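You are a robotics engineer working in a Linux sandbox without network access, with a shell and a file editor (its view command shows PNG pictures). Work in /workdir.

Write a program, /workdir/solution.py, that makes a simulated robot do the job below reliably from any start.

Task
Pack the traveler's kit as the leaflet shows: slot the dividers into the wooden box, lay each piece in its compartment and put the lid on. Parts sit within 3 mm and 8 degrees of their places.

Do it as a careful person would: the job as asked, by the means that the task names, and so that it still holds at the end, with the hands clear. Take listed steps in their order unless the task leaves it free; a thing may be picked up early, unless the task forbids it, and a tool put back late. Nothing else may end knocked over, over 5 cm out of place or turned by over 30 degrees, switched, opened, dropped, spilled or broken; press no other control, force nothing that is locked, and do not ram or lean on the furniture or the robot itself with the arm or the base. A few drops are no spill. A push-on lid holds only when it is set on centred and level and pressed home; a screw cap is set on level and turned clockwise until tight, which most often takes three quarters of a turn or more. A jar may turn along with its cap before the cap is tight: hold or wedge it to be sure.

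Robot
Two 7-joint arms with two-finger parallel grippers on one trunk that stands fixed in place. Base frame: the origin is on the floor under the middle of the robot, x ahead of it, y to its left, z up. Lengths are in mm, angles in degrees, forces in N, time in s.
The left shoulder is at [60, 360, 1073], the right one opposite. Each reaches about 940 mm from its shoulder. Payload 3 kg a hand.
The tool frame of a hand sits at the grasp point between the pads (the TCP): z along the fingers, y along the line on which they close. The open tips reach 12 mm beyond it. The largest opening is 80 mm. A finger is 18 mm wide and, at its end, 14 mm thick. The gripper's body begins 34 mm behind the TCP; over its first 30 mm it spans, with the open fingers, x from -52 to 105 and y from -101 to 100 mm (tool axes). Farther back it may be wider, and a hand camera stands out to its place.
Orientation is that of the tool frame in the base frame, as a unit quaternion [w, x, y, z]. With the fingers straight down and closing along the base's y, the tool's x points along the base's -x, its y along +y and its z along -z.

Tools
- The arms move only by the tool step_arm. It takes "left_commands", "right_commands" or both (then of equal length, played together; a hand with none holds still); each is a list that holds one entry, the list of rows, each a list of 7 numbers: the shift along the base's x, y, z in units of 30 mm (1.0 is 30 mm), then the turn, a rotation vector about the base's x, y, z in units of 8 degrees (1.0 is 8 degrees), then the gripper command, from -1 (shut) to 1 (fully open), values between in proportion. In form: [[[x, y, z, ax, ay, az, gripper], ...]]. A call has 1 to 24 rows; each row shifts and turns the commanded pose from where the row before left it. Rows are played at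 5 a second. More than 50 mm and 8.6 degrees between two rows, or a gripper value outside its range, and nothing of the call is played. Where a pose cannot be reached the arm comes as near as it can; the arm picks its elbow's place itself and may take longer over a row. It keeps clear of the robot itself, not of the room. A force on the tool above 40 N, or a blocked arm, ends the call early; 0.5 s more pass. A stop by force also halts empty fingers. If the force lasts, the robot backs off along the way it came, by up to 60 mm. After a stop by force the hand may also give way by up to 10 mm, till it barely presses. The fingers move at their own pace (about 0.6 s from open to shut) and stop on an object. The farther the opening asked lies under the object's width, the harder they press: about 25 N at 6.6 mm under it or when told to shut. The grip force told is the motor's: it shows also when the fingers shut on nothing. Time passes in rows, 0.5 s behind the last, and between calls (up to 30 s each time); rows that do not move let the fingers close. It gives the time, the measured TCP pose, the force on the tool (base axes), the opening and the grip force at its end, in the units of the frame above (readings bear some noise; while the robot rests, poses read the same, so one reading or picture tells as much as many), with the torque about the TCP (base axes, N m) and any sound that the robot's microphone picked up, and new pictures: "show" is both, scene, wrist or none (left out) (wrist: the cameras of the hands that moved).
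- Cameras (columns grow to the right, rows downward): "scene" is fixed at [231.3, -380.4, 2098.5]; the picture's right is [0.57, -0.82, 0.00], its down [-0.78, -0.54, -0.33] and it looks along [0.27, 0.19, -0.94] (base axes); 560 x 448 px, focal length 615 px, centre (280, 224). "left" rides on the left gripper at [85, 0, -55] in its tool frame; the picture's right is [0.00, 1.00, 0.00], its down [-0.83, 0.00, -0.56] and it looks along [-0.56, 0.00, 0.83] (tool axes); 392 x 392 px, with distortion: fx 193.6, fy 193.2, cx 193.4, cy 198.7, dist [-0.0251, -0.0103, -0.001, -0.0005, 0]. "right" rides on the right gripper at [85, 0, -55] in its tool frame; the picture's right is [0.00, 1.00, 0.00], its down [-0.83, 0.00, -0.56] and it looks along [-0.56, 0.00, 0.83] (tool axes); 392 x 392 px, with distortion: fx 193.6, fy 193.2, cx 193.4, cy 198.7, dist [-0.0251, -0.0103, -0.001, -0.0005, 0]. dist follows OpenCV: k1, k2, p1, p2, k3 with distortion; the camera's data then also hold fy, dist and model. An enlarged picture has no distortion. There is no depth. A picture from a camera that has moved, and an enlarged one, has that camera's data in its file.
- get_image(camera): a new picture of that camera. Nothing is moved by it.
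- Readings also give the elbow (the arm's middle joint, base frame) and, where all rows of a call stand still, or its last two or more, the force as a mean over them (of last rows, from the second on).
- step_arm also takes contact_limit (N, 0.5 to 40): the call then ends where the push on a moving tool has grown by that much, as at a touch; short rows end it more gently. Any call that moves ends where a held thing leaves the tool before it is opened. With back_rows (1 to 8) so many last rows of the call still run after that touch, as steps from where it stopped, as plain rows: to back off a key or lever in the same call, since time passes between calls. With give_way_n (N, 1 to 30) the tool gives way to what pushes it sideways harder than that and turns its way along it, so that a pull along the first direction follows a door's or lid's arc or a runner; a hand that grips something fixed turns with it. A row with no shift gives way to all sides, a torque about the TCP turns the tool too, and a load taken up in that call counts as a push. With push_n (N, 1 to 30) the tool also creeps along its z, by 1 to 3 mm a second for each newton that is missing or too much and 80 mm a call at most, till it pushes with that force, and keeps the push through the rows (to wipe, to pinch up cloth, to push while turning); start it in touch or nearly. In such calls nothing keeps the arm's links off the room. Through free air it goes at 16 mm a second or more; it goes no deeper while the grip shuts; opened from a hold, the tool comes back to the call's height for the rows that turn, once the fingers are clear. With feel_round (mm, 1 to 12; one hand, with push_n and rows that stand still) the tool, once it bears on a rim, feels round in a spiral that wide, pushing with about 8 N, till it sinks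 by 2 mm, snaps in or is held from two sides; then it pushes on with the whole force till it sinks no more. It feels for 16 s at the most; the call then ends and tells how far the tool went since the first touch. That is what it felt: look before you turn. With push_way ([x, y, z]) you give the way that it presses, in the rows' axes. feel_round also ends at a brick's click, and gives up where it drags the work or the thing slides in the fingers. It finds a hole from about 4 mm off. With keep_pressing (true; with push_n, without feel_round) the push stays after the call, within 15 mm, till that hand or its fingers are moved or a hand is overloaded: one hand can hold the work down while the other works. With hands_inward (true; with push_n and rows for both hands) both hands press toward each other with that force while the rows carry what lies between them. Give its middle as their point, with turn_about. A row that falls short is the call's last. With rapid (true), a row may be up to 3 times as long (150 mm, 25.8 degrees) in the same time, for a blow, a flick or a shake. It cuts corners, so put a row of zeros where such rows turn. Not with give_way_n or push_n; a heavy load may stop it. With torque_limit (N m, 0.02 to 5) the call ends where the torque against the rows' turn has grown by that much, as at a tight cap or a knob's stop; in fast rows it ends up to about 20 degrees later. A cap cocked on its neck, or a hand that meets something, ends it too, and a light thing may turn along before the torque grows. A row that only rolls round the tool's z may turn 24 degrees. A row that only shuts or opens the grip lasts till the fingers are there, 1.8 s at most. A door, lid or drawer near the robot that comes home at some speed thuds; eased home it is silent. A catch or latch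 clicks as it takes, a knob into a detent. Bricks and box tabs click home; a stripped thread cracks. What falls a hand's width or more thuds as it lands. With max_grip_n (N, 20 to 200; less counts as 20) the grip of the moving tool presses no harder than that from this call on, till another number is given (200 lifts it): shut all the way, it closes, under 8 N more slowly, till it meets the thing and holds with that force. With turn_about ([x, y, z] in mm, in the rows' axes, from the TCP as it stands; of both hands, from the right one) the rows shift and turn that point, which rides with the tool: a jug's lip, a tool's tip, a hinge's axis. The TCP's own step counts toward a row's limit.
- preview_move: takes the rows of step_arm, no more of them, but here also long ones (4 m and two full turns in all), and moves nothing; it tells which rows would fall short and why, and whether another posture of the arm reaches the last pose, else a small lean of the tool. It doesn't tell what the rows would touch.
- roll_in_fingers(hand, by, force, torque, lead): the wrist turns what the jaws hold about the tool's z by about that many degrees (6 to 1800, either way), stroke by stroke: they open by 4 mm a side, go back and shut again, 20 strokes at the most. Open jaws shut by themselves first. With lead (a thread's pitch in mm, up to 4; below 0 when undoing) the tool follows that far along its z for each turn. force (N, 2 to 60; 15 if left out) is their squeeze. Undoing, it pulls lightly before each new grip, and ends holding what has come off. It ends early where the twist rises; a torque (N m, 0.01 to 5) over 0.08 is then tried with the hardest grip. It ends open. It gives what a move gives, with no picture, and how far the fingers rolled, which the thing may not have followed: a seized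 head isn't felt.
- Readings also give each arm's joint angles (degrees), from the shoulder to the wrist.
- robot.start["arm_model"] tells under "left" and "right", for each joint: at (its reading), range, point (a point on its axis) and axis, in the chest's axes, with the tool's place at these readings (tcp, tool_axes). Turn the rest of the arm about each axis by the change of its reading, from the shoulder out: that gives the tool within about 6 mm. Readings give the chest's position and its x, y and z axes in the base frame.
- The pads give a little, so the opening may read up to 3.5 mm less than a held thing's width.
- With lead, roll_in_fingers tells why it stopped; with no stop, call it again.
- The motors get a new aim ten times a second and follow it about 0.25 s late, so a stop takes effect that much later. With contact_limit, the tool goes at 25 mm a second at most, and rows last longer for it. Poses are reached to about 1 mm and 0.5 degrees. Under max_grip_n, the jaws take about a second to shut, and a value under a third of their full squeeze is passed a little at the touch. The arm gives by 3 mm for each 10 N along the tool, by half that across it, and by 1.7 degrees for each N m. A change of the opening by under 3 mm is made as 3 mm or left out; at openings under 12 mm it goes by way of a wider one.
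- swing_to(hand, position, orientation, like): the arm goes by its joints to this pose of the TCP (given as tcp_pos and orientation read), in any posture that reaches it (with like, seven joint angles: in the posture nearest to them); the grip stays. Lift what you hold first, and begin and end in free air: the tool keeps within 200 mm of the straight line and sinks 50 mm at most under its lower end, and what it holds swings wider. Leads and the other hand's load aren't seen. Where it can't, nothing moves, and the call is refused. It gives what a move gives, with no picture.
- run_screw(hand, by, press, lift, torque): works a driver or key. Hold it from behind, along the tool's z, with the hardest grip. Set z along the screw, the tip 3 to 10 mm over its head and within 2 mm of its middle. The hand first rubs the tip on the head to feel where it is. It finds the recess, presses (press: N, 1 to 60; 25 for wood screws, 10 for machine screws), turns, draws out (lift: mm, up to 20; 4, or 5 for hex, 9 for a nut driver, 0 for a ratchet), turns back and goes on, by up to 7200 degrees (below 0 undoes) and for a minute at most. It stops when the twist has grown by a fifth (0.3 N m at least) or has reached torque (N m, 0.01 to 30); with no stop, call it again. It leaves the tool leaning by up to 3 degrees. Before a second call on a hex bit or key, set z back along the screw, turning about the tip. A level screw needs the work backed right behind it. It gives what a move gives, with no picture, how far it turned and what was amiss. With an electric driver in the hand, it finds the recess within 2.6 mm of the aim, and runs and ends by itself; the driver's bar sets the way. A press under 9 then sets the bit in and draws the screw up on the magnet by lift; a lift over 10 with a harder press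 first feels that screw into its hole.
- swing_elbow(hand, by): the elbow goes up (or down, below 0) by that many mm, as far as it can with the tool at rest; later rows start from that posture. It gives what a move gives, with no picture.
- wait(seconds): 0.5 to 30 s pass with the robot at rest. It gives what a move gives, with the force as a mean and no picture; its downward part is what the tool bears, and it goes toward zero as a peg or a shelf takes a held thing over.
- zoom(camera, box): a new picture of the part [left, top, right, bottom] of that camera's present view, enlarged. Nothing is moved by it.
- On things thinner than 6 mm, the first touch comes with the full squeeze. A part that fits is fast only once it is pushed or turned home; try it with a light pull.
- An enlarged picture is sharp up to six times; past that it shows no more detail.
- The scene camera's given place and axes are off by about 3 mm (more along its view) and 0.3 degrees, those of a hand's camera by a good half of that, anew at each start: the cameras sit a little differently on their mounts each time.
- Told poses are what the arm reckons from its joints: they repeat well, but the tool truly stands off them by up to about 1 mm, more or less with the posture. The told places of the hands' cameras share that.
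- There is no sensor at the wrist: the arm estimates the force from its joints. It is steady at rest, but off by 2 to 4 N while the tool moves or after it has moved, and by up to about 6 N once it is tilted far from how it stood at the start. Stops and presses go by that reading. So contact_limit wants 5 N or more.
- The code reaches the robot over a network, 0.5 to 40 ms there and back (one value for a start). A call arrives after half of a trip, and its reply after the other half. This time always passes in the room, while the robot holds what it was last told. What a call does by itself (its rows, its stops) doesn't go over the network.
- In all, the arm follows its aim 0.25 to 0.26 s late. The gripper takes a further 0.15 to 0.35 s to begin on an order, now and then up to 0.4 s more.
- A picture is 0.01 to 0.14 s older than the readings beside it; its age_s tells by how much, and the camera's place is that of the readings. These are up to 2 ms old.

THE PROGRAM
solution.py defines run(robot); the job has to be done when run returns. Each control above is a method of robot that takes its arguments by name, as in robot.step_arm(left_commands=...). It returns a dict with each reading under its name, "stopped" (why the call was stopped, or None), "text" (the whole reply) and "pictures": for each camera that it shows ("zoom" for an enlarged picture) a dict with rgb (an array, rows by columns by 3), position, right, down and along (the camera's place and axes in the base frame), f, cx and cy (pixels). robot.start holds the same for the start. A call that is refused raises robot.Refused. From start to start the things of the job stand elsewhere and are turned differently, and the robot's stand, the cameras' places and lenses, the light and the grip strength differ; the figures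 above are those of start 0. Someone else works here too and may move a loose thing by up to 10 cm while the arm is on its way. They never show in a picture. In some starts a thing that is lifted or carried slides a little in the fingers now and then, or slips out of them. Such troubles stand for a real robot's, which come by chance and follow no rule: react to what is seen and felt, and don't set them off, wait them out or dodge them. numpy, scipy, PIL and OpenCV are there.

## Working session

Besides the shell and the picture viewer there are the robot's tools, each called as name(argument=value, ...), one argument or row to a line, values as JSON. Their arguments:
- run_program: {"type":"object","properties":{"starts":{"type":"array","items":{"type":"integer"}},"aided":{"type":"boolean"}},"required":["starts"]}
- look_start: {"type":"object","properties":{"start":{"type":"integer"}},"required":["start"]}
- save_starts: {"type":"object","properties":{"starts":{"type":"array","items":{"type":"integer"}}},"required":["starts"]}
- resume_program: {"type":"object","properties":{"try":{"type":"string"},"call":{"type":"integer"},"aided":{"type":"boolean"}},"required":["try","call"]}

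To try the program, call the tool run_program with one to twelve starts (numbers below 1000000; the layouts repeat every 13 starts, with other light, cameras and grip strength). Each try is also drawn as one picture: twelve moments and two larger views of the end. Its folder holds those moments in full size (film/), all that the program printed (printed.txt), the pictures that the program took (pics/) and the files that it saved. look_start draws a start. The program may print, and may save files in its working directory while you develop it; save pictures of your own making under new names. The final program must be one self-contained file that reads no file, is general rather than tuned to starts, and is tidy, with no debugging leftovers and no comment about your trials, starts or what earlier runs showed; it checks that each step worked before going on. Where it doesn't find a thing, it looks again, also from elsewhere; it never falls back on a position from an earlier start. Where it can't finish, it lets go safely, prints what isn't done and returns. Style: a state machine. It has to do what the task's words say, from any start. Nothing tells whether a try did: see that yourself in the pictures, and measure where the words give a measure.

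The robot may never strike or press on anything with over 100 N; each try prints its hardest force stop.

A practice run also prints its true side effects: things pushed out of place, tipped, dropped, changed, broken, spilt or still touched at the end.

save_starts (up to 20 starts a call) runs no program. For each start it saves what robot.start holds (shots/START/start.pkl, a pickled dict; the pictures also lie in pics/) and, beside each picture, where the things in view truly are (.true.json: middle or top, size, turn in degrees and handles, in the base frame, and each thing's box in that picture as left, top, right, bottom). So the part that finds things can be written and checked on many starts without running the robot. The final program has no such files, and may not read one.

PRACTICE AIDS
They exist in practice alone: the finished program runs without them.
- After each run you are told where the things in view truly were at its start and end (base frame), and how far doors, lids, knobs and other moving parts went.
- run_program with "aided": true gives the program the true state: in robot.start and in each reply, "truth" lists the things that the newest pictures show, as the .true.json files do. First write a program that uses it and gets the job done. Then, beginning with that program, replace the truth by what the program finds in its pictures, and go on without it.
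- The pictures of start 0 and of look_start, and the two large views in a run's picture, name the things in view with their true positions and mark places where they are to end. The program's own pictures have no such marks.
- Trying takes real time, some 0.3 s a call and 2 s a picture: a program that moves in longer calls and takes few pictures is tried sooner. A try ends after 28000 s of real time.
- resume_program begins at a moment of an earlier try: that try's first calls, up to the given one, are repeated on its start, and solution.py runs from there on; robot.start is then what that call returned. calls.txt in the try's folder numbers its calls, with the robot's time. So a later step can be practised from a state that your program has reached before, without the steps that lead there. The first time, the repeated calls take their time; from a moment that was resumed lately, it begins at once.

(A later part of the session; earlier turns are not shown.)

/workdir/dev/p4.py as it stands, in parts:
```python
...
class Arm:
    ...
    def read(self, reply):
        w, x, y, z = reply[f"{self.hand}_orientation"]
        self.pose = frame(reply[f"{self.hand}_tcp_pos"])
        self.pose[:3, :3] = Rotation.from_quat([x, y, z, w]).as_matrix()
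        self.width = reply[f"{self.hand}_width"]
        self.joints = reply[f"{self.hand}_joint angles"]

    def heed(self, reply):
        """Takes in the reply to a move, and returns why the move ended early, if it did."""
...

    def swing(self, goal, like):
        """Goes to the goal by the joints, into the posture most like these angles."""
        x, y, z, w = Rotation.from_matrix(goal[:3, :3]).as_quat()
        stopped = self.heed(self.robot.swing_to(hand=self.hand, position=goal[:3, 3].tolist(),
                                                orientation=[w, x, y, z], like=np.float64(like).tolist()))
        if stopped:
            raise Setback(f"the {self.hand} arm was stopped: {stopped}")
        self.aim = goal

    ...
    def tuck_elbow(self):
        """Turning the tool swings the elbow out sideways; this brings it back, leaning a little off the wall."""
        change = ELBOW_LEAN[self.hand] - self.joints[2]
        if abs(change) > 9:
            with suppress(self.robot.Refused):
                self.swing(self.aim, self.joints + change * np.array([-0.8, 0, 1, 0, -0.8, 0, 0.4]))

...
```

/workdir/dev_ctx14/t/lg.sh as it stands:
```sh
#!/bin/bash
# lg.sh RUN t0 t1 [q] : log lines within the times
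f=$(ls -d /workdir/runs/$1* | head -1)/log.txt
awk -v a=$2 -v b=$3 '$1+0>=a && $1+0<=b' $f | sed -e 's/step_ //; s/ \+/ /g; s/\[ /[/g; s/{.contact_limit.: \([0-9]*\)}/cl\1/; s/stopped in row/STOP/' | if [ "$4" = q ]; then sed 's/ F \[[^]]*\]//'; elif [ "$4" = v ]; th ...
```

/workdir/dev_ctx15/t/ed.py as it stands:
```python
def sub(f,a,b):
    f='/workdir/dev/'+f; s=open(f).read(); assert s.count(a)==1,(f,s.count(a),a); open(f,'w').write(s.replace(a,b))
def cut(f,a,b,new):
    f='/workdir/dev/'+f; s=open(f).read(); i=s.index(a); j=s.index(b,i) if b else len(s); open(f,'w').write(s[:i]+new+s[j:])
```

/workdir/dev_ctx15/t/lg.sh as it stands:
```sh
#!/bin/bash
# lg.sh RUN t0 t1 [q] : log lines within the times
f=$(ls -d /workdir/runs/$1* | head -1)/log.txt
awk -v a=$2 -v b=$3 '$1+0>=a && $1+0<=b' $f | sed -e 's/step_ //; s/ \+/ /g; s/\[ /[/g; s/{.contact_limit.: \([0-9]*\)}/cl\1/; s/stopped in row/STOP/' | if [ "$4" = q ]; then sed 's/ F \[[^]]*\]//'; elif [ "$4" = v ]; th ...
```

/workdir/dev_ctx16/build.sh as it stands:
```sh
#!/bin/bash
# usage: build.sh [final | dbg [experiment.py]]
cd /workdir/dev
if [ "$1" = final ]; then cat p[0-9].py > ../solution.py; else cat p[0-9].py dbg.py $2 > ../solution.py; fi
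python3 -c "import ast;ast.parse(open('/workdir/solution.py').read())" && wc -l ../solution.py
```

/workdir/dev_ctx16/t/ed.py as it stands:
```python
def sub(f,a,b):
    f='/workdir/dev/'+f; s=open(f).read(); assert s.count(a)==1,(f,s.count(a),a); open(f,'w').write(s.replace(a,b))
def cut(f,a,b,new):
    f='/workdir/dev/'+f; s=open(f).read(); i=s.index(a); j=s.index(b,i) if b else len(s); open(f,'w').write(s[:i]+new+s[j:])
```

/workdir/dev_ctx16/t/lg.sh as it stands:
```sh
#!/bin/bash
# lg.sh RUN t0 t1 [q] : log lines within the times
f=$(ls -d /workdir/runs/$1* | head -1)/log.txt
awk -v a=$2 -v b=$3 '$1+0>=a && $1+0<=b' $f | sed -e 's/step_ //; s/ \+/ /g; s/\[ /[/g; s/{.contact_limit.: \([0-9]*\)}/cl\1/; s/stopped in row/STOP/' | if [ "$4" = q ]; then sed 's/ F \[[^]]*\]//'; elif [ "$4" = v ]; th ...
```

resume_program(
  try="069_start323",
  call=169,
  aided=true,
)

```text
start 323: the program ran to its end; ended at 386 s after 29 calls; force stops 0; side effects: kb long is still touched; picture: runs/070_start323/film.png
truly, at the start (base frame, mm): keepsake box middle [800.0, -153.0, 760.0], turned 43.0 degrees; long divider middle [637.0, 121.0, 755.0], turned -89.0 degrees; short divider middle [569.0, 120.0, 755.0], turned -89.0 degrees; short divider middle [603.0, 120.0, 755.0], turned -89.0 degrees; bee seal tin middle [570.0, -193.0, 748.0], turned -122.0 degrees; tree seal tin middle [805.0, -473.0, 748.0], turned 10.0 degrees; teal washi tape middle [684.0, -462.0, 747.0], turned -25.0 degrees; postage stamp box middle [651.0, -357.0, 748.0], turned 68.0 degrees; pink ticket bundle middle [609.0, -70.0, 748.0], turned 13.0 degrees; manila tag bundle middle [883.0, -423.0, 747.0], turned 5.0 degrees; red washi tape middle [842.0, -347.0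, 747.0], turned -36.0 degrees; little brass key middle [631.0, -161.0, 753.0], turned -90.0 degrees; keepsake box lid middle [810.0, 127.0, 756.0], turned -96.0 degrees; divider rest middle [603.0, 120.0, 746.0], turned -89.0 degrees; teal box inner wall middle [735.0, 327.0, 741.0], turned to -0.0 degrees (shut 90.0, open 0.0); key rest middle [630.0, -160.0, 745.0], turned -90.0 degrees
truly, at the end (base frame, mm): keepsake box middle [740.0, -175.0, 760.0], turned 80.0 degrees; long divider middle [550.0, 117.0, 1002.0], turned -60.0 degrees; short divider middle [569.0, 120.0, 755.0], turned -89.0 degrees; short divider middle [603.0, 121.0, 755.0], turned -90.0 degrees; bee seal tin middle [570.0, -193.0, 748.0], turned -122.0 degrees; tree seal tin middle [805.0, -473.0, 748.0], turned 10.0 degrees; teal washi tape middle [684.0, -462.0, 747.0], turned -25.0 degrees; postage stamp box middle [651.0, -357.0, 748.0], turned 68.0 degrees; pink ticket bundle middle [609.0, -70.0, 748.0], turned 13.0 degrees; manila tag bundle middle [883.0, -423.0, 747.0], turned 5.0 degrees; red washi tape middle [842.0, -347.0, 747.0], turned -36.0 degrees; little brass key middle [631.0, -161.0, 753.0], turned -90.0 degrees; keepsake box lid middle [810.0, 127.0, 756.0], turned -96.0 degrees; divider rest middle [603.0, 120.0, 746.0], turned -89.0 degrees; key rest middle [630.0, -160.0, 745.0], turned -90.0 degrees; teal box inner wall middle [735.0, 327.0, 741.0], turned to -0.0 degrees (shut 90.0, open 0.0)
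truly, parts that move: teal box inner wall turns from 90 (shut) to 0 (open) degrees: -0 at the start, -0 to -0 on the way, -0 at the end; teal box left front ear turns from 90 (shut) to 0 (open) degrees: -0 at the start, -0 to -0 on the way, -0 at the end; teal box left side turns from 90 (shut) to 0 (open) degrees: 0 at the start, 0 to 0 on the way, 0 at the end; teal box left back ear turns from 90 (shut) to 0 (open) degrees: 0 at the start, 0 to 0 on the way, 0 at the end; teal box wall top turns from 90 (shut) to 0 (open) degrees: -0 at the start, -0 to -0 on the way, -0 at the end
[599.6, 30.2, 1010.6] [33.2, 17.6, -1.9, 104.1, 0.6, 58.2, -28.9]
['direct REF', 'direct ok', 'direct ok', 'direct ok', 'direct ok', 'direct ok', '[30, 10, 3, 124, 76, 19, -6]', 'half ok', '[34, 10, -2, 124, 77, 20, -6]', 'half REF', '[32, 10, 1, 124, 77, 19, -6]', 'half ok', '[32, 10, 1, 124, 76, 20, -6]', 'half ok', '[31, 10, 2, 124, 77, 19, -6]', 'half ok', '[31, 10, 2, 124, 77, 19, -7]', 'half ok']
```

```bash
cd /workdir && python3 - <<'E'
exec(open('/workdir/dev/t/ed.py').read())
sub('p4.py','''    def swing(self, goal, like):
        """Goes to the goal by the joints, into the posture most like these angles."""
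        x, y, z, w = Rotation.from_matrix(goal[:3, :3]).as_quat()
        stopped = self.heed(self.robot.swing_to(hand=self.hand, position=goal[:3, 3].tolist(),
                                                orientation=[w, x, y, z], like=np.float64(like).tolist()))
        if stopped:
''','''    def swing(self, goal, like, retries=3):
        """Goes to the goal by the joints, into the posture most like these angles; asks again if no way is found."""
        x, y, z, w = Rotation.from_matrix(goal[:3, :3]).as_quat()
        try:
            stopped = self.heed(self.robot.swing_to(hand=self.hand, position=goal[:3, 3].tolist(),
                                                    orientation=[w, x, y, z], like=np.float64(like).tolist()))
        except self.robot.Refused:
            if not retries:
                raise
            self.swing(goal, like, retries - 1)
            return
        if stopped:
''')
sub('p4.py',"self.swing(self.aim, self.joints + change * np.array([-0.8, 0, 1, 0, -0.8, 0, 0.4]))","self.swing(self.aim, self.joints + change * np.array([-0.8, 0, 1, 0, -0.8, 0, 0.4]), 0)")
E
awk 'length>120' dev/p?.py; dev/build.sh dbg; export OMP_NUM_THREADS=1; (time python3 dev/t/simplan.py 'range(52)') 2>&1 | cut -c1-160 | tail -8
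```

```text
2550 ../solution.py
48 9 ok 3s slide; stage bee  t27; SHOVE teal ->[ 616. -336.]; PULL mani t25; LID l a-90 t22 peep 110/150 [10.9  2.7]
49 10 ok 5s stage stam t0; slide; stage bee  t21; SHOVE teal ->[ 649. -421.]; stage mani t6; LID l a-80 t16 peep 110/150 [5.5 4.6]
50 11 ok 9s slide; SHOVE box->[ 807. -184.]; slide; stage tree t0; stage mani t15; stage key t0; LID l a-81 t22 peep 110/150 [7.3 4.4]
51 12 ok 5s slide; stage bee  t18; SHOVE red t->[ 857. -116.]; stage red  t15; LID l a-80 t16 peep 110/150 [9.4 4.3]

real	4m31.218s
user	4m23.848s
sys	0m6.961s
```

run_program(
  starts=[327,328,329,330,331,332],
  aided=true,
)

```text
start 327: the program ran to its end; ended at 713 s after 593 calls; force stops 0; side effects: none; picture: runs/071_start327/film.png
truly, at the start (base frame, mm): keepsake box middle [824.0, -139.0, 760.0], turned -89.0 degrees; long divider middle [657.0, 49.0, 755.0], turned -89.0 degrees; short divider middle [589.0, 48.0, 755.0], turned -89.0 degrees; short divider middle [623.0, 49.0, 755.0], turned -89.0 degrees; bee seal tin middle [709.0, -136.0, 748.0], turned -69.0 degrees; tree seal tin middle [594.0, -492.0, 748.0], turned -32.0 degrees; teal washi tape middle [810.0, -453.0, 747.0], turned 35.0 degrees; postage stamp box middle [596.0, -247.0, 748.0], turned 171.0 degrees; pink ticket bundle middle [643.0, -368.0, 748.0], turned -115.0 degrees; manila tag bundle middle [781.0, -342.0, 747.0], turned -58.0 degrees; red washi tape middle [852.0, -318.0, 747.0], turned -6.0 degrees; little brass key middle [587.0, -153.0, 753.0], turned -98.0 degrees; keepsake box lid middle [786.0, 132.0, 756.0], turned -102.0 degrees; divider rest middle [623.0, 49.0, 746.0], turned -89.0 degrees; key rest middle [586.0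, -152.0, 745.0], turned -98.0 degrees; teal box inner wall middle [735.0, 327.0, 741.0], turned to -0.0 degrees (shut 90.0, open 0.0)
truly, at the end (base frame, mm): keepsake box middle [752.0, -137.0, 760.0], turned -90.0 degrees; long divider middle [752.0, -137.0, 756.0], turned -90.0 degrees; short divider middle [751.0, -93.0, 756.0], turned -180.0 degrees; short divider middle [752.0, -161.0, 756.0], turned -180.0 degrees; bee seal tin middle [785.0, -58.0, 753.0], turned -90.0 degrees; red washi tape middle [786.0, -126.0, 767.0], turned -94.0 degrees; little brass key middle [719.0, -207.0, 762.0], turned -90.0 degrees; keepsake box lid middle [752.0, -137.0, 790.0], turned -90.0 degrees; key rest middle [586.0, -152.0, 745.0], turned -98.0 degrees; teal box left front ear middle [607.0, 387.0, 741.0], turned to -0.0 degrees (shut 90.0, open 0.0); teal box left side middle [606.0, 489.0, 741.0], turned to 0.0 degrees (shut 90.0, open 0.0); teal box left back ear middle [607.0, 590.0, 741.0], turned to 0.0 degrees (shut 90.0, open 0.0); teal box front wall middle [735.0, 387.0, 741.0], turned to -0.0 degrees (shut 90.0, open 0.0); teal box middle [735.0, 489.0, 741.0], turned 0.0 degrees; teal box wall top middle [735.0, 357.0, 741.0], turned to -0.0 degrees (shut 90.0, open 0.0); teal box inner wall middle [735.0, 327.0, 741.0], turned to -0.0 degrees (shut 90.0, open 0.0)
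truly, parts that move: teal box inner wall turns from 90 (shut) to 0 (open) degrees: -0 at the start, -0 to -0 on the way, -0 at the end; teal box left front ear turns from 90 (shut) to 0 (open) degrees: -0 at the start, -0 to -0 on the way, -0 at the end; teal box left side turns from 90 (shut) to 0 (open) degrees: 0 at the start, 0 to 0 on the way, 0 at the end; teal box left back ear turns from 90 (shut) to 0 (open) degrees: 0 at the start, 0 to 0 on the way, 0 at the end; teal box wall top turns from 90 (shut) to 0 (open) degrees: -0 at the start, -0 to -0 on the way, -0 at the end; teal box front wall turns from 90 (shut) to 0 (open) degrees: -0 at the start, -0 to -0 on the way, -0 at the end
lon side 0.5 q0.96
fir side 0.4 q0.97
sec side 0.5 q0.98
pics 131 cpu 33

start 328: the program ran to its end; ended at 943 s after 756 calls; force stops 0; side effects: none; picture: runs/071_start328/film.png
truly, at the start (base frame, mm): keepsake box middle [775.0, -130.0, 760.0], turned -90.0 degrees; long divider middle [667.0, 100.0, 755.0], turned -83.0 degrees; short divider middle [600.0, 92.0, 755.0], turned -83.0 degrees; short divider middle [634.0, 96.0, 755.0], turned -83.0 degrees; bee seal tin middle [902.0, -206.0, 748.0], turned -170.0 degrees; tree seal tin middle [643.0, -263.0, 748.0], turned -152.0 degrees; teal washi tape middle [916.0, -462.0, 747.0], turned -75.0 degrees; postage stamp box middle [790.0, -375.0, 748.0], turned -126.0 degrees; pink ticket bundle middle [647.0, -409.0, 748.0], turned -55.0 degrees; manila tag bundle middle [857.0, -303.0, 747.0], turned 94.0 degrees; red washi tape middle [778.0, -442.0, 747.0], turned 156.0 degrees; little brass key middle [605.0, -123.0, 753.0], turned -56.0 degrees; keepsake box lid middle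 [799.0, 139.0, 756.0], turned -89.0 degrees; key rest middle [604.0, -123.0, 745.0], turned -56.0 degrees; divider rest middle [634.0, 96.0, 746.0], turned -83.0 degrees
truly, at the end (base frame, mm): keepsake box middle [752.0, -137.0, 760.0], turned -85.0 degrees; long divider middle [752.0, -138.0, 756.0], turned -85.0 degrees; short divider middle [754.0, -161.0, 756.0], turned -175.0 degrees; short divider middle [748.0, -93.0, 756.0], turned -175.0 degrees; tree seal tin middle [710.0, -62.0, 753.0], turned -85.0 degrees; teal washi tape middle [785.0, -124.0, 752.0], turned -178.0 degrees; postage stamp box middle [717.0, -130.0, 753.0], turned -85.0 degrees; pink ticket bundle middle [792.0, -203.0, 753.0], turned -85.0 degrees; manila tag bundle middle [724.0, -208.0, 752.0], turned -85.0 degrees; red washi tape middle [785.0, -124.0, 767.0], turned 71.0 degrees; little brass key middle [725.0, -211.0, 762.0], turned -85.0 degrees; keepsake box lid middle [753.0, -138.0, 790.0], turned -85.0 degrees; teal box left front ear middle [607.0, 387.0, 741.0], turned to -0.0 degrees (shut 90.0, open 0.0); teal box left side middle [606.0, 489.0, 741.0], turned to 0.0 degrees (shut 90.0, open 0.0); key rest middle [604.0, -123.0, 745.0], turned -56.0 degrees; teal box left back ear middle [607.0, 590.0, 741.0], turned to 0.0 degrees (shut 90.0, open 0.0)
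truly, parts that move: teal box left front ear turns from 90 (shut) to 0 (open) degrees: -0 at the start, -0 to -0 on the way, -0 at the end; teal box left side turns from 90 (shut) to 0 (open) degrees: 0 at the start, 0 to 0 on the way, 0 at the end; teal box left back ear turns from 90 (shut) to 0 (open) degrees: 0 at the start, 0 to 0 on the way, 0 at the end; teal box inner wall turns from 90 (shut) to 0 (open) degrees: -0 at the start, -0 to -0 on the way, -0 at the end; teal box wall top turns from 90 (shut) to 0 (open) degrees: -0 at the start, -0 to -0 on the way, -0 at the end
lon side 0.3 q0.98
158 Setback: the held thing slipped out of the fingers.
fir side 0.3 q0.96
sec side 0.5 q0.96
580 Setback: the held thing slipped out of the fingers.
691 Setback: the held thing slipped out of the fingers.
691 Setback: the held thing slipped out of the fingers.
pics 157 cpu 56

start 329: the program ran to its end; ended at 741 s after 634 calls; force stops 0; side effects: none; picture: runs/071_start329/film.png
truly, at the start (base frame, mm): keepsake box middle [740.0, -222.0, 760.0], turned -91.0 degrees; long divider middle [683.0, 70.0, 755.0], turned -88.0 degrees; short divider middle [615.0, 68.0, 755.0], turned -88.0 degrees; short divider middle [649.0, 69.0, 755.0], turned -88.0 degrees; bee seal tin middle [881.0, -251.0, 748.0], turned 26.0 degrees; tree seal tin middle [606.0, -402.0, 748.0], turned -94.0 degrees; teal washi tape middle [809.0, -517.0, 747.0], turned 174.0 degrees; postage stamp box middle [644.0, -583.0, 748.0], turned 174.0 degrees; pink ticket bundle middle [856.0, -423.0, 748.0], turned 136.0 degrees; manila tag bundle middle [683.0, -411.0, 747.0], turned 3.0 degrees; red washi tape middle [780.0, -452.0, 747.0], turned 159.0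 degrees; little brass key middle [609.0, -237.0, 753.0], turned -112.0 degrees; keepsake box lid middle [823.0, 61.0, 756.0], turned -94.0 degrees; divider rest middle [649.0, 69.0, 746.0], turned -88.0 degrees; key rest middle [609.0, -235.0, 745.0], turned -112.0 degrees; teal box left front ear middle [607.0, 287.0, 741.0], turned to -0.0 degrees (shut 90.0, open 0.0)
truly, at the end (base frame, mm): keepsake box middle [742.0, -222.0, 760.0], turned -91.0 degrees; long divider middle [742.0, -221.0, 756.0], turned -91.0 degrees; short divider middle [742.0, -177.0, 756.0], turned 179.0 degrees; short divider middle [741.0, -245.0, 756.0], turned 179.0 degrees; tree seal tin middle [708.0, -142.0, 753.0], turned -91.0 degrees; teal washi tape middle [777.0, -212.0, 752.0], turned -121.0 degrees; pink ticket bundle middle [775.0, -290.0, 753.0], turned -91.0 degrees; manila tag bundle middle [707.0, -290.0, 752.0], turned -91.0 degrees; red washi tape middle [776.0, -211.0, 767.0], turned 68.0 degrees; little brass key middle [708.0, -291.0, 762.0], turned -91.0 degrees; keepsake box lid middle [742.0, -222.0, 790.0], turned -91.0 degrees; key rest middle [609.0, -235.0, 745.0], turned -112.0 degrees; teal box left side middle [606.0, 389.0, 741.0], turned to 0.0 degrees (shut 90.0, open 0.0); teal box left back ear middle [607.0, 490.0, 741.0], turned to 0.0 degrees (shut 90.0, open 0.0); teal box left front ear middle [607.0, 287.0, 741.0], turned to -0.0 degrees (shut 90.0, open 0.0); teal box left lid wing middle [616.0, 593.0, 741.0], turned to 0.0 degrees (shut 90.0, open 0.0)
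truly, parts that move: teal box left front ear turns from 90 (shut) to 0 (open) degrees: -0 at the start, -0 to -0 on the way, -0 at the end; teal box left side turns from 90 (shut) to 0 (open) degrees: 0 at the start, 0 to 0 on the way, 0 at the end; teal box left back ear turns from 90 (shut) to 0 (open) degrees: 0 at the start, 0 to 0 on the way, 0 at the end; teal box inner wall turns from 90 (shut) to 0 (open) degrees: -0 at the start, -0 to -0 on the way, -0 at the end; teal box wall top turns from 90 (shut) to 0 (open) degrees: -0 at the start, -0 to -0 on the way, -0 at the end; teal box left lid wing turns from 90 (shut) to 0 (open) degrees: 0 at the start, 0 to 0 on the way, 0 at the end
lon side 0.4 q0.96
fir side 0.2 q0.97
sec side 0.4 q0.97
233 Setback: the held thing slipped out of the fingers.
352 Setback: the held thing slipped out of the fingers.
pics 136 cpu 33

start 330: the program ran to its end; ended at 739 s after 631 calls; force stops 0; side effects: none; picture: runs/071_start330/film.png
truly, at the start (base frame, mm): keepsake box middle [750.0, -150.0, 760.0], turned -93.0 degrees; long divider middle [688.0, 114.0, 755.0], turned -78.0 degrees; short divider middle [621.0, 100.0, 755.0], turned -78.0 degrees; short divider middle [654.0, 107.0, 755.0], turned -78.0 degrees; bee seal tin middle [882.0, -303.0, 748.0], turned -91.0 degrees; tree seal tin middle [715.0, -486.0, 748.0], turned -117.0 degrees; teal washi tape middle [647.0, -407.0, 747.0], turned -81.0 degrees; postage stamp box middle [867.0, -479.0, 748.0], turned 154.0 degrees; pink ticket bundle middle [629.0, -330.0, 748.0], turned 179.0 degrees; manila tag bundle middle [741.0, -406.0, 747.0], turned 152.0 degrees; red washi tape middle [727.0, -328.0, 747.0], turned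 53.0 degrees; little brass key middle [593.0, -64.0, 753.0], turned -63.0 degrees; keepsake box lid middle [820.0, 151.0, 756.0], turned -90.0 degrees; divider rest middle [654.0, 107.0, 746.0], turned -78.0 degrees; key rest middle [591.0, -63.0, 745.0], turned -63.0 degrees; teal box inner wall middle [735.0, 327.0, 741.0], turned to -0.0 degrees (shut 90.0, open 0.0)
truly, at the end (base frame, mm): keepsake box middle [750.0, -149.0, 760.0], turned -92.0 degrees; long divider middle [749.0, -149.0, 756.0], turned -92.0 degrees; short divider middle [748.0, -173.0, 756.0], turned 177.0 degrees; short divider middle [751.0, -104.0, 756.0], turned 177.0 degrees; bee seal tin middle [787.0, -72.0, 753.0], turned -92.0 degrees; postage stamp box middle [715.0, -137.0, 753.0], turned -92.0 degrees; pink ticket bundle middle [781.0, -220.0, 753.0], turned -93.0 degrees; manila tag bundle middle [712.0, -217.0, 752.0], turned -92.0 degrees; red washi tape middle [785.0, -140.0, 767.0], turned -39.0 degrees; little brass key middle [713.0, -218.0, 762.0], turned -93.0 degrees; keepsake box lid middle [750.0, -150.0, 790.0], turned -92.0 degrees; teal box left front ear middle [607.0, 387.0, 741.0], turned to -0.0 degrees (shut 90.0, open 0.0); teal box left side middle [606.0, 489.0, 741.0], turned to 0.0 degrees (shut 90.0, open 0.0); key rest middle [591.0, -63.0, 745.0], turned -63.0 degrees; teal box front wall middle [735.0, 387.0, 741.0], turned to -0.0 degrees (shut 90.0, open 0.0); teal box middle [735.0, 489.0, 741.0], turned 0.0 degrees
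truly, parts that move: teal box inner wall turns from 90 (shut) to 0 (open) degrees: -0 at the start, -0 to -0 on the way, -0 at the end; teal box left front ear turns from 90 (shut) to 0 (open) degrees: -0 at the start, -0 to -0 on the way, -0 at the end; teal box left side turns from 90 (shut) to 0 (open) degrees: 0 at the start, 0 to 0 on the way, 0 at the end; teal box front wall turns from 90 (shut) to 0 (open) degrees: -0 at the start, -0 to -0 on the way, -0 at the end; teal box wall top turns from 90 (shut) to 0 (open) degrees: -0 at the start, -0 to -0 on the way, -0 at the end
lon side 0.4 q0.97
fir side 0.4 q0.96
sec side 0.6 q0.99
pics 136 cpu 29

start 331: the program ran to its end; ended at 938 s after 741 calls; force stops 0; side effects: none; picture: runs/071_start331/film.png
truly, at the start (base frame, mm): keepsake box middle [779.0, -116.0, 760.0], turned -89.0 degrees; long divider middle [649.0, 148.0, 755.0], turned -95.0 degrees; short divider middle [581.0, 153.0, 755.0], turned -95.0 degrees; short divider middle [615.0, 150.0, 755.0], turned -95.0 degrees; bee seal tin middle [877.0, -448.0, 748.0], turned -18.0 degrees; tree seal tin middle [652.0, -458.0, 748.0], turned 31.0 degrees; teal washi tape middle [839.0, -312.0, 747.0], turned 142.0 degrees; postage stamp box middle [589.0, -70.0, 748.0], turned 90.0 degrees; pink ticket bundle middle [564.0, -194.0, 748.0], turned -109.0 degrees; manila tag bundle middle [763.0, -392.0, 747.0], turned 30.0 degrees; red washi tape middle [911.0, -113.0, 747.0], turned 125.0 degrees; little brass key middle [643.0, -159.0, 753.0], turned -80.0 degrees; keepsake box lid middle [805.0, 152.0, 756.0], turned -77.0 degrees; divider rest middle [615.0, 150.0, 746.0], turned -95.0 degrees; teal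 box inner wall middle [735.0, 327.0, 741.0], turned to -0.0 degrees (shut 90.0, open 0.0); teal box wall top middle [735.0, 357.0, 741.0], turned to -0.0 degrees (shut 90.0, open 0.0)
truly, at the end (base frame, mm): keepsake box middle [754.0, -155.0, 760.0], turned -99.0 degrees; long divider middle [754.0, -155.0, 756.0], turned -99.0 degrees; short divider middle [750.0, -178.0, 756.0], turned 171.0 degrees; short divider middle [761.0, -110.0, 756.0], turned 171.0 degrees; teal washi tape middle [789.0, -149.0, 752.0], turned -168.0 degrees; postage stamp box middle [722.0, -138.0, 753.0], turned -99.0 degrees; pink ticket bundle middle [776.0, -229.0, 753.0], turned -99.0 degrees; red washi tape middle [789.0, -149.0, 767.0], turned -177.0 degrees; little brass key middle [710.0, -219.0, 762.0], turned -99.0 degrees; keepsake box lid middle [754.0, -155.0, 790.0], turned -99.0 degrees; teal box left front ear middle [607.0, 387.0, 741.0], turned to -0.0 degrees (shut 90.0, open 0.0); teal box left side middle [606.0, 489.0, 741.0], turned to 0.0 degrees (shut 90.0, open 0.0); key rest middle [641.0, -158.0, 745.0], turned -80.0 degrees; teal box left back ear middle [607.0, 590.0, 741.0], turned to 0.0 degrees (shut 90.0, open 0.0); teal box front wall middle [735.0, 387.0, 741.0], turned to -0.0 degrees (shut 90.0, open 0.0); teal box middle [735.0, 489.0, 741.0], turned 0.0 degrees
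truly, parts that move: teal box inner wall turns from 90 (shut) to 0 (open) degrees: -0 at the start, -0 to -0 on the way, -0 at the end; teal box wall top turns from 90 (shut) to 0 (open) degrees: -0 at the start, -0 to -0 on the way, -0 at the end; teal box left front ear turns from 90 (shut) to 0 (open) degrees: -0 at the start, -0 to -0 on the way, -0 at the end; teal box left side turns from 90 (shut) to 0 (open) degrees: 0 at the start, 0 to 0 on the way, 0 at the end; teal box left back ear turns from 90 (shut) to 0 (open) degrees: 0 at the start, 0 to 0 on the way, 0 at the end; teal box front wall turns from 90 (shut) to 0 (open) degrees: -0 at the start, -0 to -0 on the way, -0 at the end
lon side 0.3 q0.98
fir side 0.2 q0.99
sec side 0.5 q0.99
296 Setback: the fingers found no bee tin.
pics 146 cpu 50

start 332: the program ran to its end; ended at 758 s after 627 calls; force stops 0; side effects: none; picture: runs/071_start332/film.png
truly, at the start (base frame, mm): keepsake box middle [782.0, -127.0, 760.0], turned -89.0 degrees; long divider middle [643.0, 134.0, 755.0], turned -95.0 degrees; short divider middle [575.0, 140.0, 755.0], turned -95.0 degrees; short divider middle [609.0, 137.0, 755.0], turned -95.0 degrees; bee seal tin middle [587.0, -448.0, 748.0], turned 6.0 degrees; tree seal tin middle [695.0, -289.0, 748.0], turned 170.0 degrees; teal washi tape middle [873.0, -305.0, 747.0], turned 47.0 degrees; postage stamp box middle [664.0, -152.0, 748.0], turned 18.0 degrees; pink ticket bundle middle [615.0, -364.0, 748.0], turned 23.0 degrees; manila tag bundle middle [720.0, -385.0, 747.0], turned -167.0 degrees; red washi tape middle [933.0, -458.0, 747.0], turned -34.0 degrees; little brass key middle [598.0, -66.0, 753.0], turned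 -65.0 degrees; keepsake box lid middle [792.0, 138.0, 756.0], turned -83.0 degrees; divider rest middle [609.0, 137.0, 746.0], turned -95.0 degrees; teal box inner wall middle [735.0, 327.0, 741.0], turned to -0.0 degrees (shut 90.0, open 0.0); teal box wall top middle [735.0, 357.0, 741.0], turned to -0.0 degrees (shut 90.0, open 0.0)
truly, at the end (base frame, mm): keepsake box middle [769.0, -126.0, 760.0], turned -74.0 degrees; long divider middle [769.0, -126.0, 756.0], turned -74.0 degrees; short divider middle [776.0, -149.0, 756.0], turned -164.0 degrees; short divider middle [757.0, -83.0, 756.0], turned -164.0 degrees; teal washi tape middle [800.0, -107.0, 752.0], turned -28.0 degrees; postage stamp box middle [733.0, -125.0, 753.0], turned -74.0 degrees; little brass key middle [756.0, -203.0, 762.0], turned -75.0 degrees; keepsake box lid middle [770.0, -126.0, 790.0], turned -74.0 degrees; teal box left front ear middle [607.0, 387.0, 741.0], turned to -0.0 degrees (shut 90.0, open 0.0); teal box left side middle [606.0, 489.0, 741.0], turned to 0.0 degrees (shut 90.0, open 0.0); teal box left back ear middle [607.0, 590.0, 741.0], turned to 0.0 degrees (shut 90.0, open 0.0); key rest middle [597.0, -65.0, 745.0], turned -65.0 degrees; teal box front wall middle [735.0, 387.0, 741.0], turned to -0.0 degrees (shut 90.0, open 0.0); teal box middle [735.0, 489.0, 741.0], turned 0.0 degrees; teal box wall top middle [735.0, 357.0, 741.0], turned to -0.0 degrees (shut 90.0, open 0.0); teal box inner wall middle [735.0, 327.0, 741.0], turned to -0.0 degrees (shut 90.0, open 0.0)
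truly, parts that move: teal box inner wall turns from 90 (shut) to 0 (open) degrees: -0 at the start, -0 to -0 on the way, -0 at the end; teal box wall top turns from 90 (shut) to 0 (open) degrees: -0 at the start, -0 to -0 on the way, -0 at the end; teal box left front ear turns from 90 (shut) to 0 (open) degrees: -0 at the start, -0 to -0 on the way, -0 at the end; teal box left side turns from 90 (shut) to 0 (open) degrees: 0 at the start, 0 to 0 on the way, 0 at the end; teal box left back ear turns from 90 (shut) to 0 (open) degrees: 0 at the start, 0 to 0 on the way, 0 at the end; teal box front wall turns from 90 (shut) to 0 (open) degrees: -0 at the start, -0 to -0 on the way, -0 at the end
lon side 0.5 q0.98
fir side 0.2 q0.97
sec side 0.5 q0.97
pics 133 cpu 33
```

```bash
cd /workdir && W=190 dev/t/lg.sh 071_start328 683 700 q | cut -c1-190 | head -24; W=170 dev/t/lg.sh 071_start331 286 297 q | tail -9; export OMP_NUM_THREADS=1; (python3 dev/t/simplan.py 'range(52)' > /tmp/simplan.txt 2>&1 &) 
```

```text
 684.1 #531 r n6 [839.0, -330.0, 760.6] yaw -88.1 lean 0.2 w 45.1 q [10, 70, -14, 53, 15, 58, 85, -325] cl10 
 685.8 #532 r n1 [838.9, -330.0, 760.6] yaw -88.1 lean 0.2 w 34.2 q [10, 70, -14, 54, 15, 58, 85, -325] 
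 686.8 held176 manila tags v[100] q0.99 [839.1 -330.8 740. ] 91.9/0.0 moved [-0.5 -0.2 0. ] 0.0 err [0.1 0.2 0.4] -0.1 tilt 0
 686.8 slip xyz [-0.5 0.2 -0. ] pitch -0.0
 688.2 #535 r n4 [839.0, -330.2, 775.5] yaw -88.1 lean 0.2 w 34.2 q [10, 68, -14, 55, 15, 59, 85, -324] 
 688.2 STATE lay manila tags
 689.3 #536 r n3 [838.4, -330.5, 828.5] yaw -88.1 lean 0.2 w 34.2 q [10, 62, -14, 58, 15, 61, 84, -323] 
 690.7 #537 r n2 [809.7, -330.3, 828.4] yaw -88.1 lean 0.2 w 24.3 q [13, 55, -15, 72, 15, 55, 83, -314] STOP 2 (right hand): the held thing left the tool; the commanded pose is now the measu
 690.7 SETBACK the held thing slipped out of the fingers
 690.7 >> Setback: the held thing slipped out of the fingers.
 690.7 STATE recover manila tags
 691.2 #538 r n3 [809.8, -330.3, 828.5] yaw -88.1 lean 0.0 w 0.0 q [13, 55, -15, 72, 15, 55, 83, -314] STOP 1 (right hand): the held thing left the tool; the commanded pose is now the measur
 691.2 SETBACK the held thing slipped out of the fingers
 691.2 >> Setback: the held thing slipped out of the fingers.
 691.2 STATE recover manila tags
 692.4 #539 r n3 [809.8, -330.3, 828.5] yaw -88.1 lean 0.0 w 0.0 q [13, 55, -15, 72, 15, 55, 83, -314] 
 693.9 #540 r n3 [809.8, -330.3, 828.5] yaw -88.1 lean 0.0 w 45.1 q [13, 55, -15, 72, 15, 55, 83, -314] 
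 694.6 #541 r n1 [809.8, -330.3, 828.5] yaw -88.1 lean 0.0 w 45.1 q [13, 55, -15, 72, 15, 55, 83, -314] 
 695.4 #542 r n1 [809.8, -330.3, 828.5] yaw -88.1 lean 0.0 w 45.1 q [13, 55, -15, 72, 15, 55, 83, -314] 
 695.4 STATE survey manila tags
 697.7 #543 r n9 [809.9, -330.9, 1084.2] yaw -88.1 lean 0.2 w 80.0 q [12, 43, -17, 55, 11, 84, 86, -328] 
 290.6 #207 r n2 [828.7, -448.8, 828.8] yaw -78.6 lean 0.1 w 50.4 q [2, 61, -14, 61, 14, 60, 66, -370] 
 291.6 fit77 bee tin v[37] q0.82 [828.5 -449. 740. ] -33.5/0.0 moved [0.2 -1.2 0. ] -0.0 err [0.5 -1. 0. ] 0.5 tilt 0
 291.6 sign bee tin 0.0
 292.9 #210 r n4 [828.7, -449.3, 777.9] yaw -78.7 lean 0.1 w 50.4 q [1, 66, -13, 58, 14, 57, 66, -372] 
 294.7 #211 r n6 [828.4, -448.9, 759.3] yaw -78.7 lean 0.2 w 50.4 q [1, 68, -13, 57, 14, 56, 67, -373] cl10 
 296.0 #212 r n1 [828.4, -448.9, 759.3] yaw -78.7 lean 0.2 w 0.0 q [1, 68, -13, 57, 14, 56, 67, -373] 
 296.0 SETBACK the fingers found no bee tin
 296.0 >> Setback: the fingers found no bee tin.
 296.0 STATE recover bee tin
```

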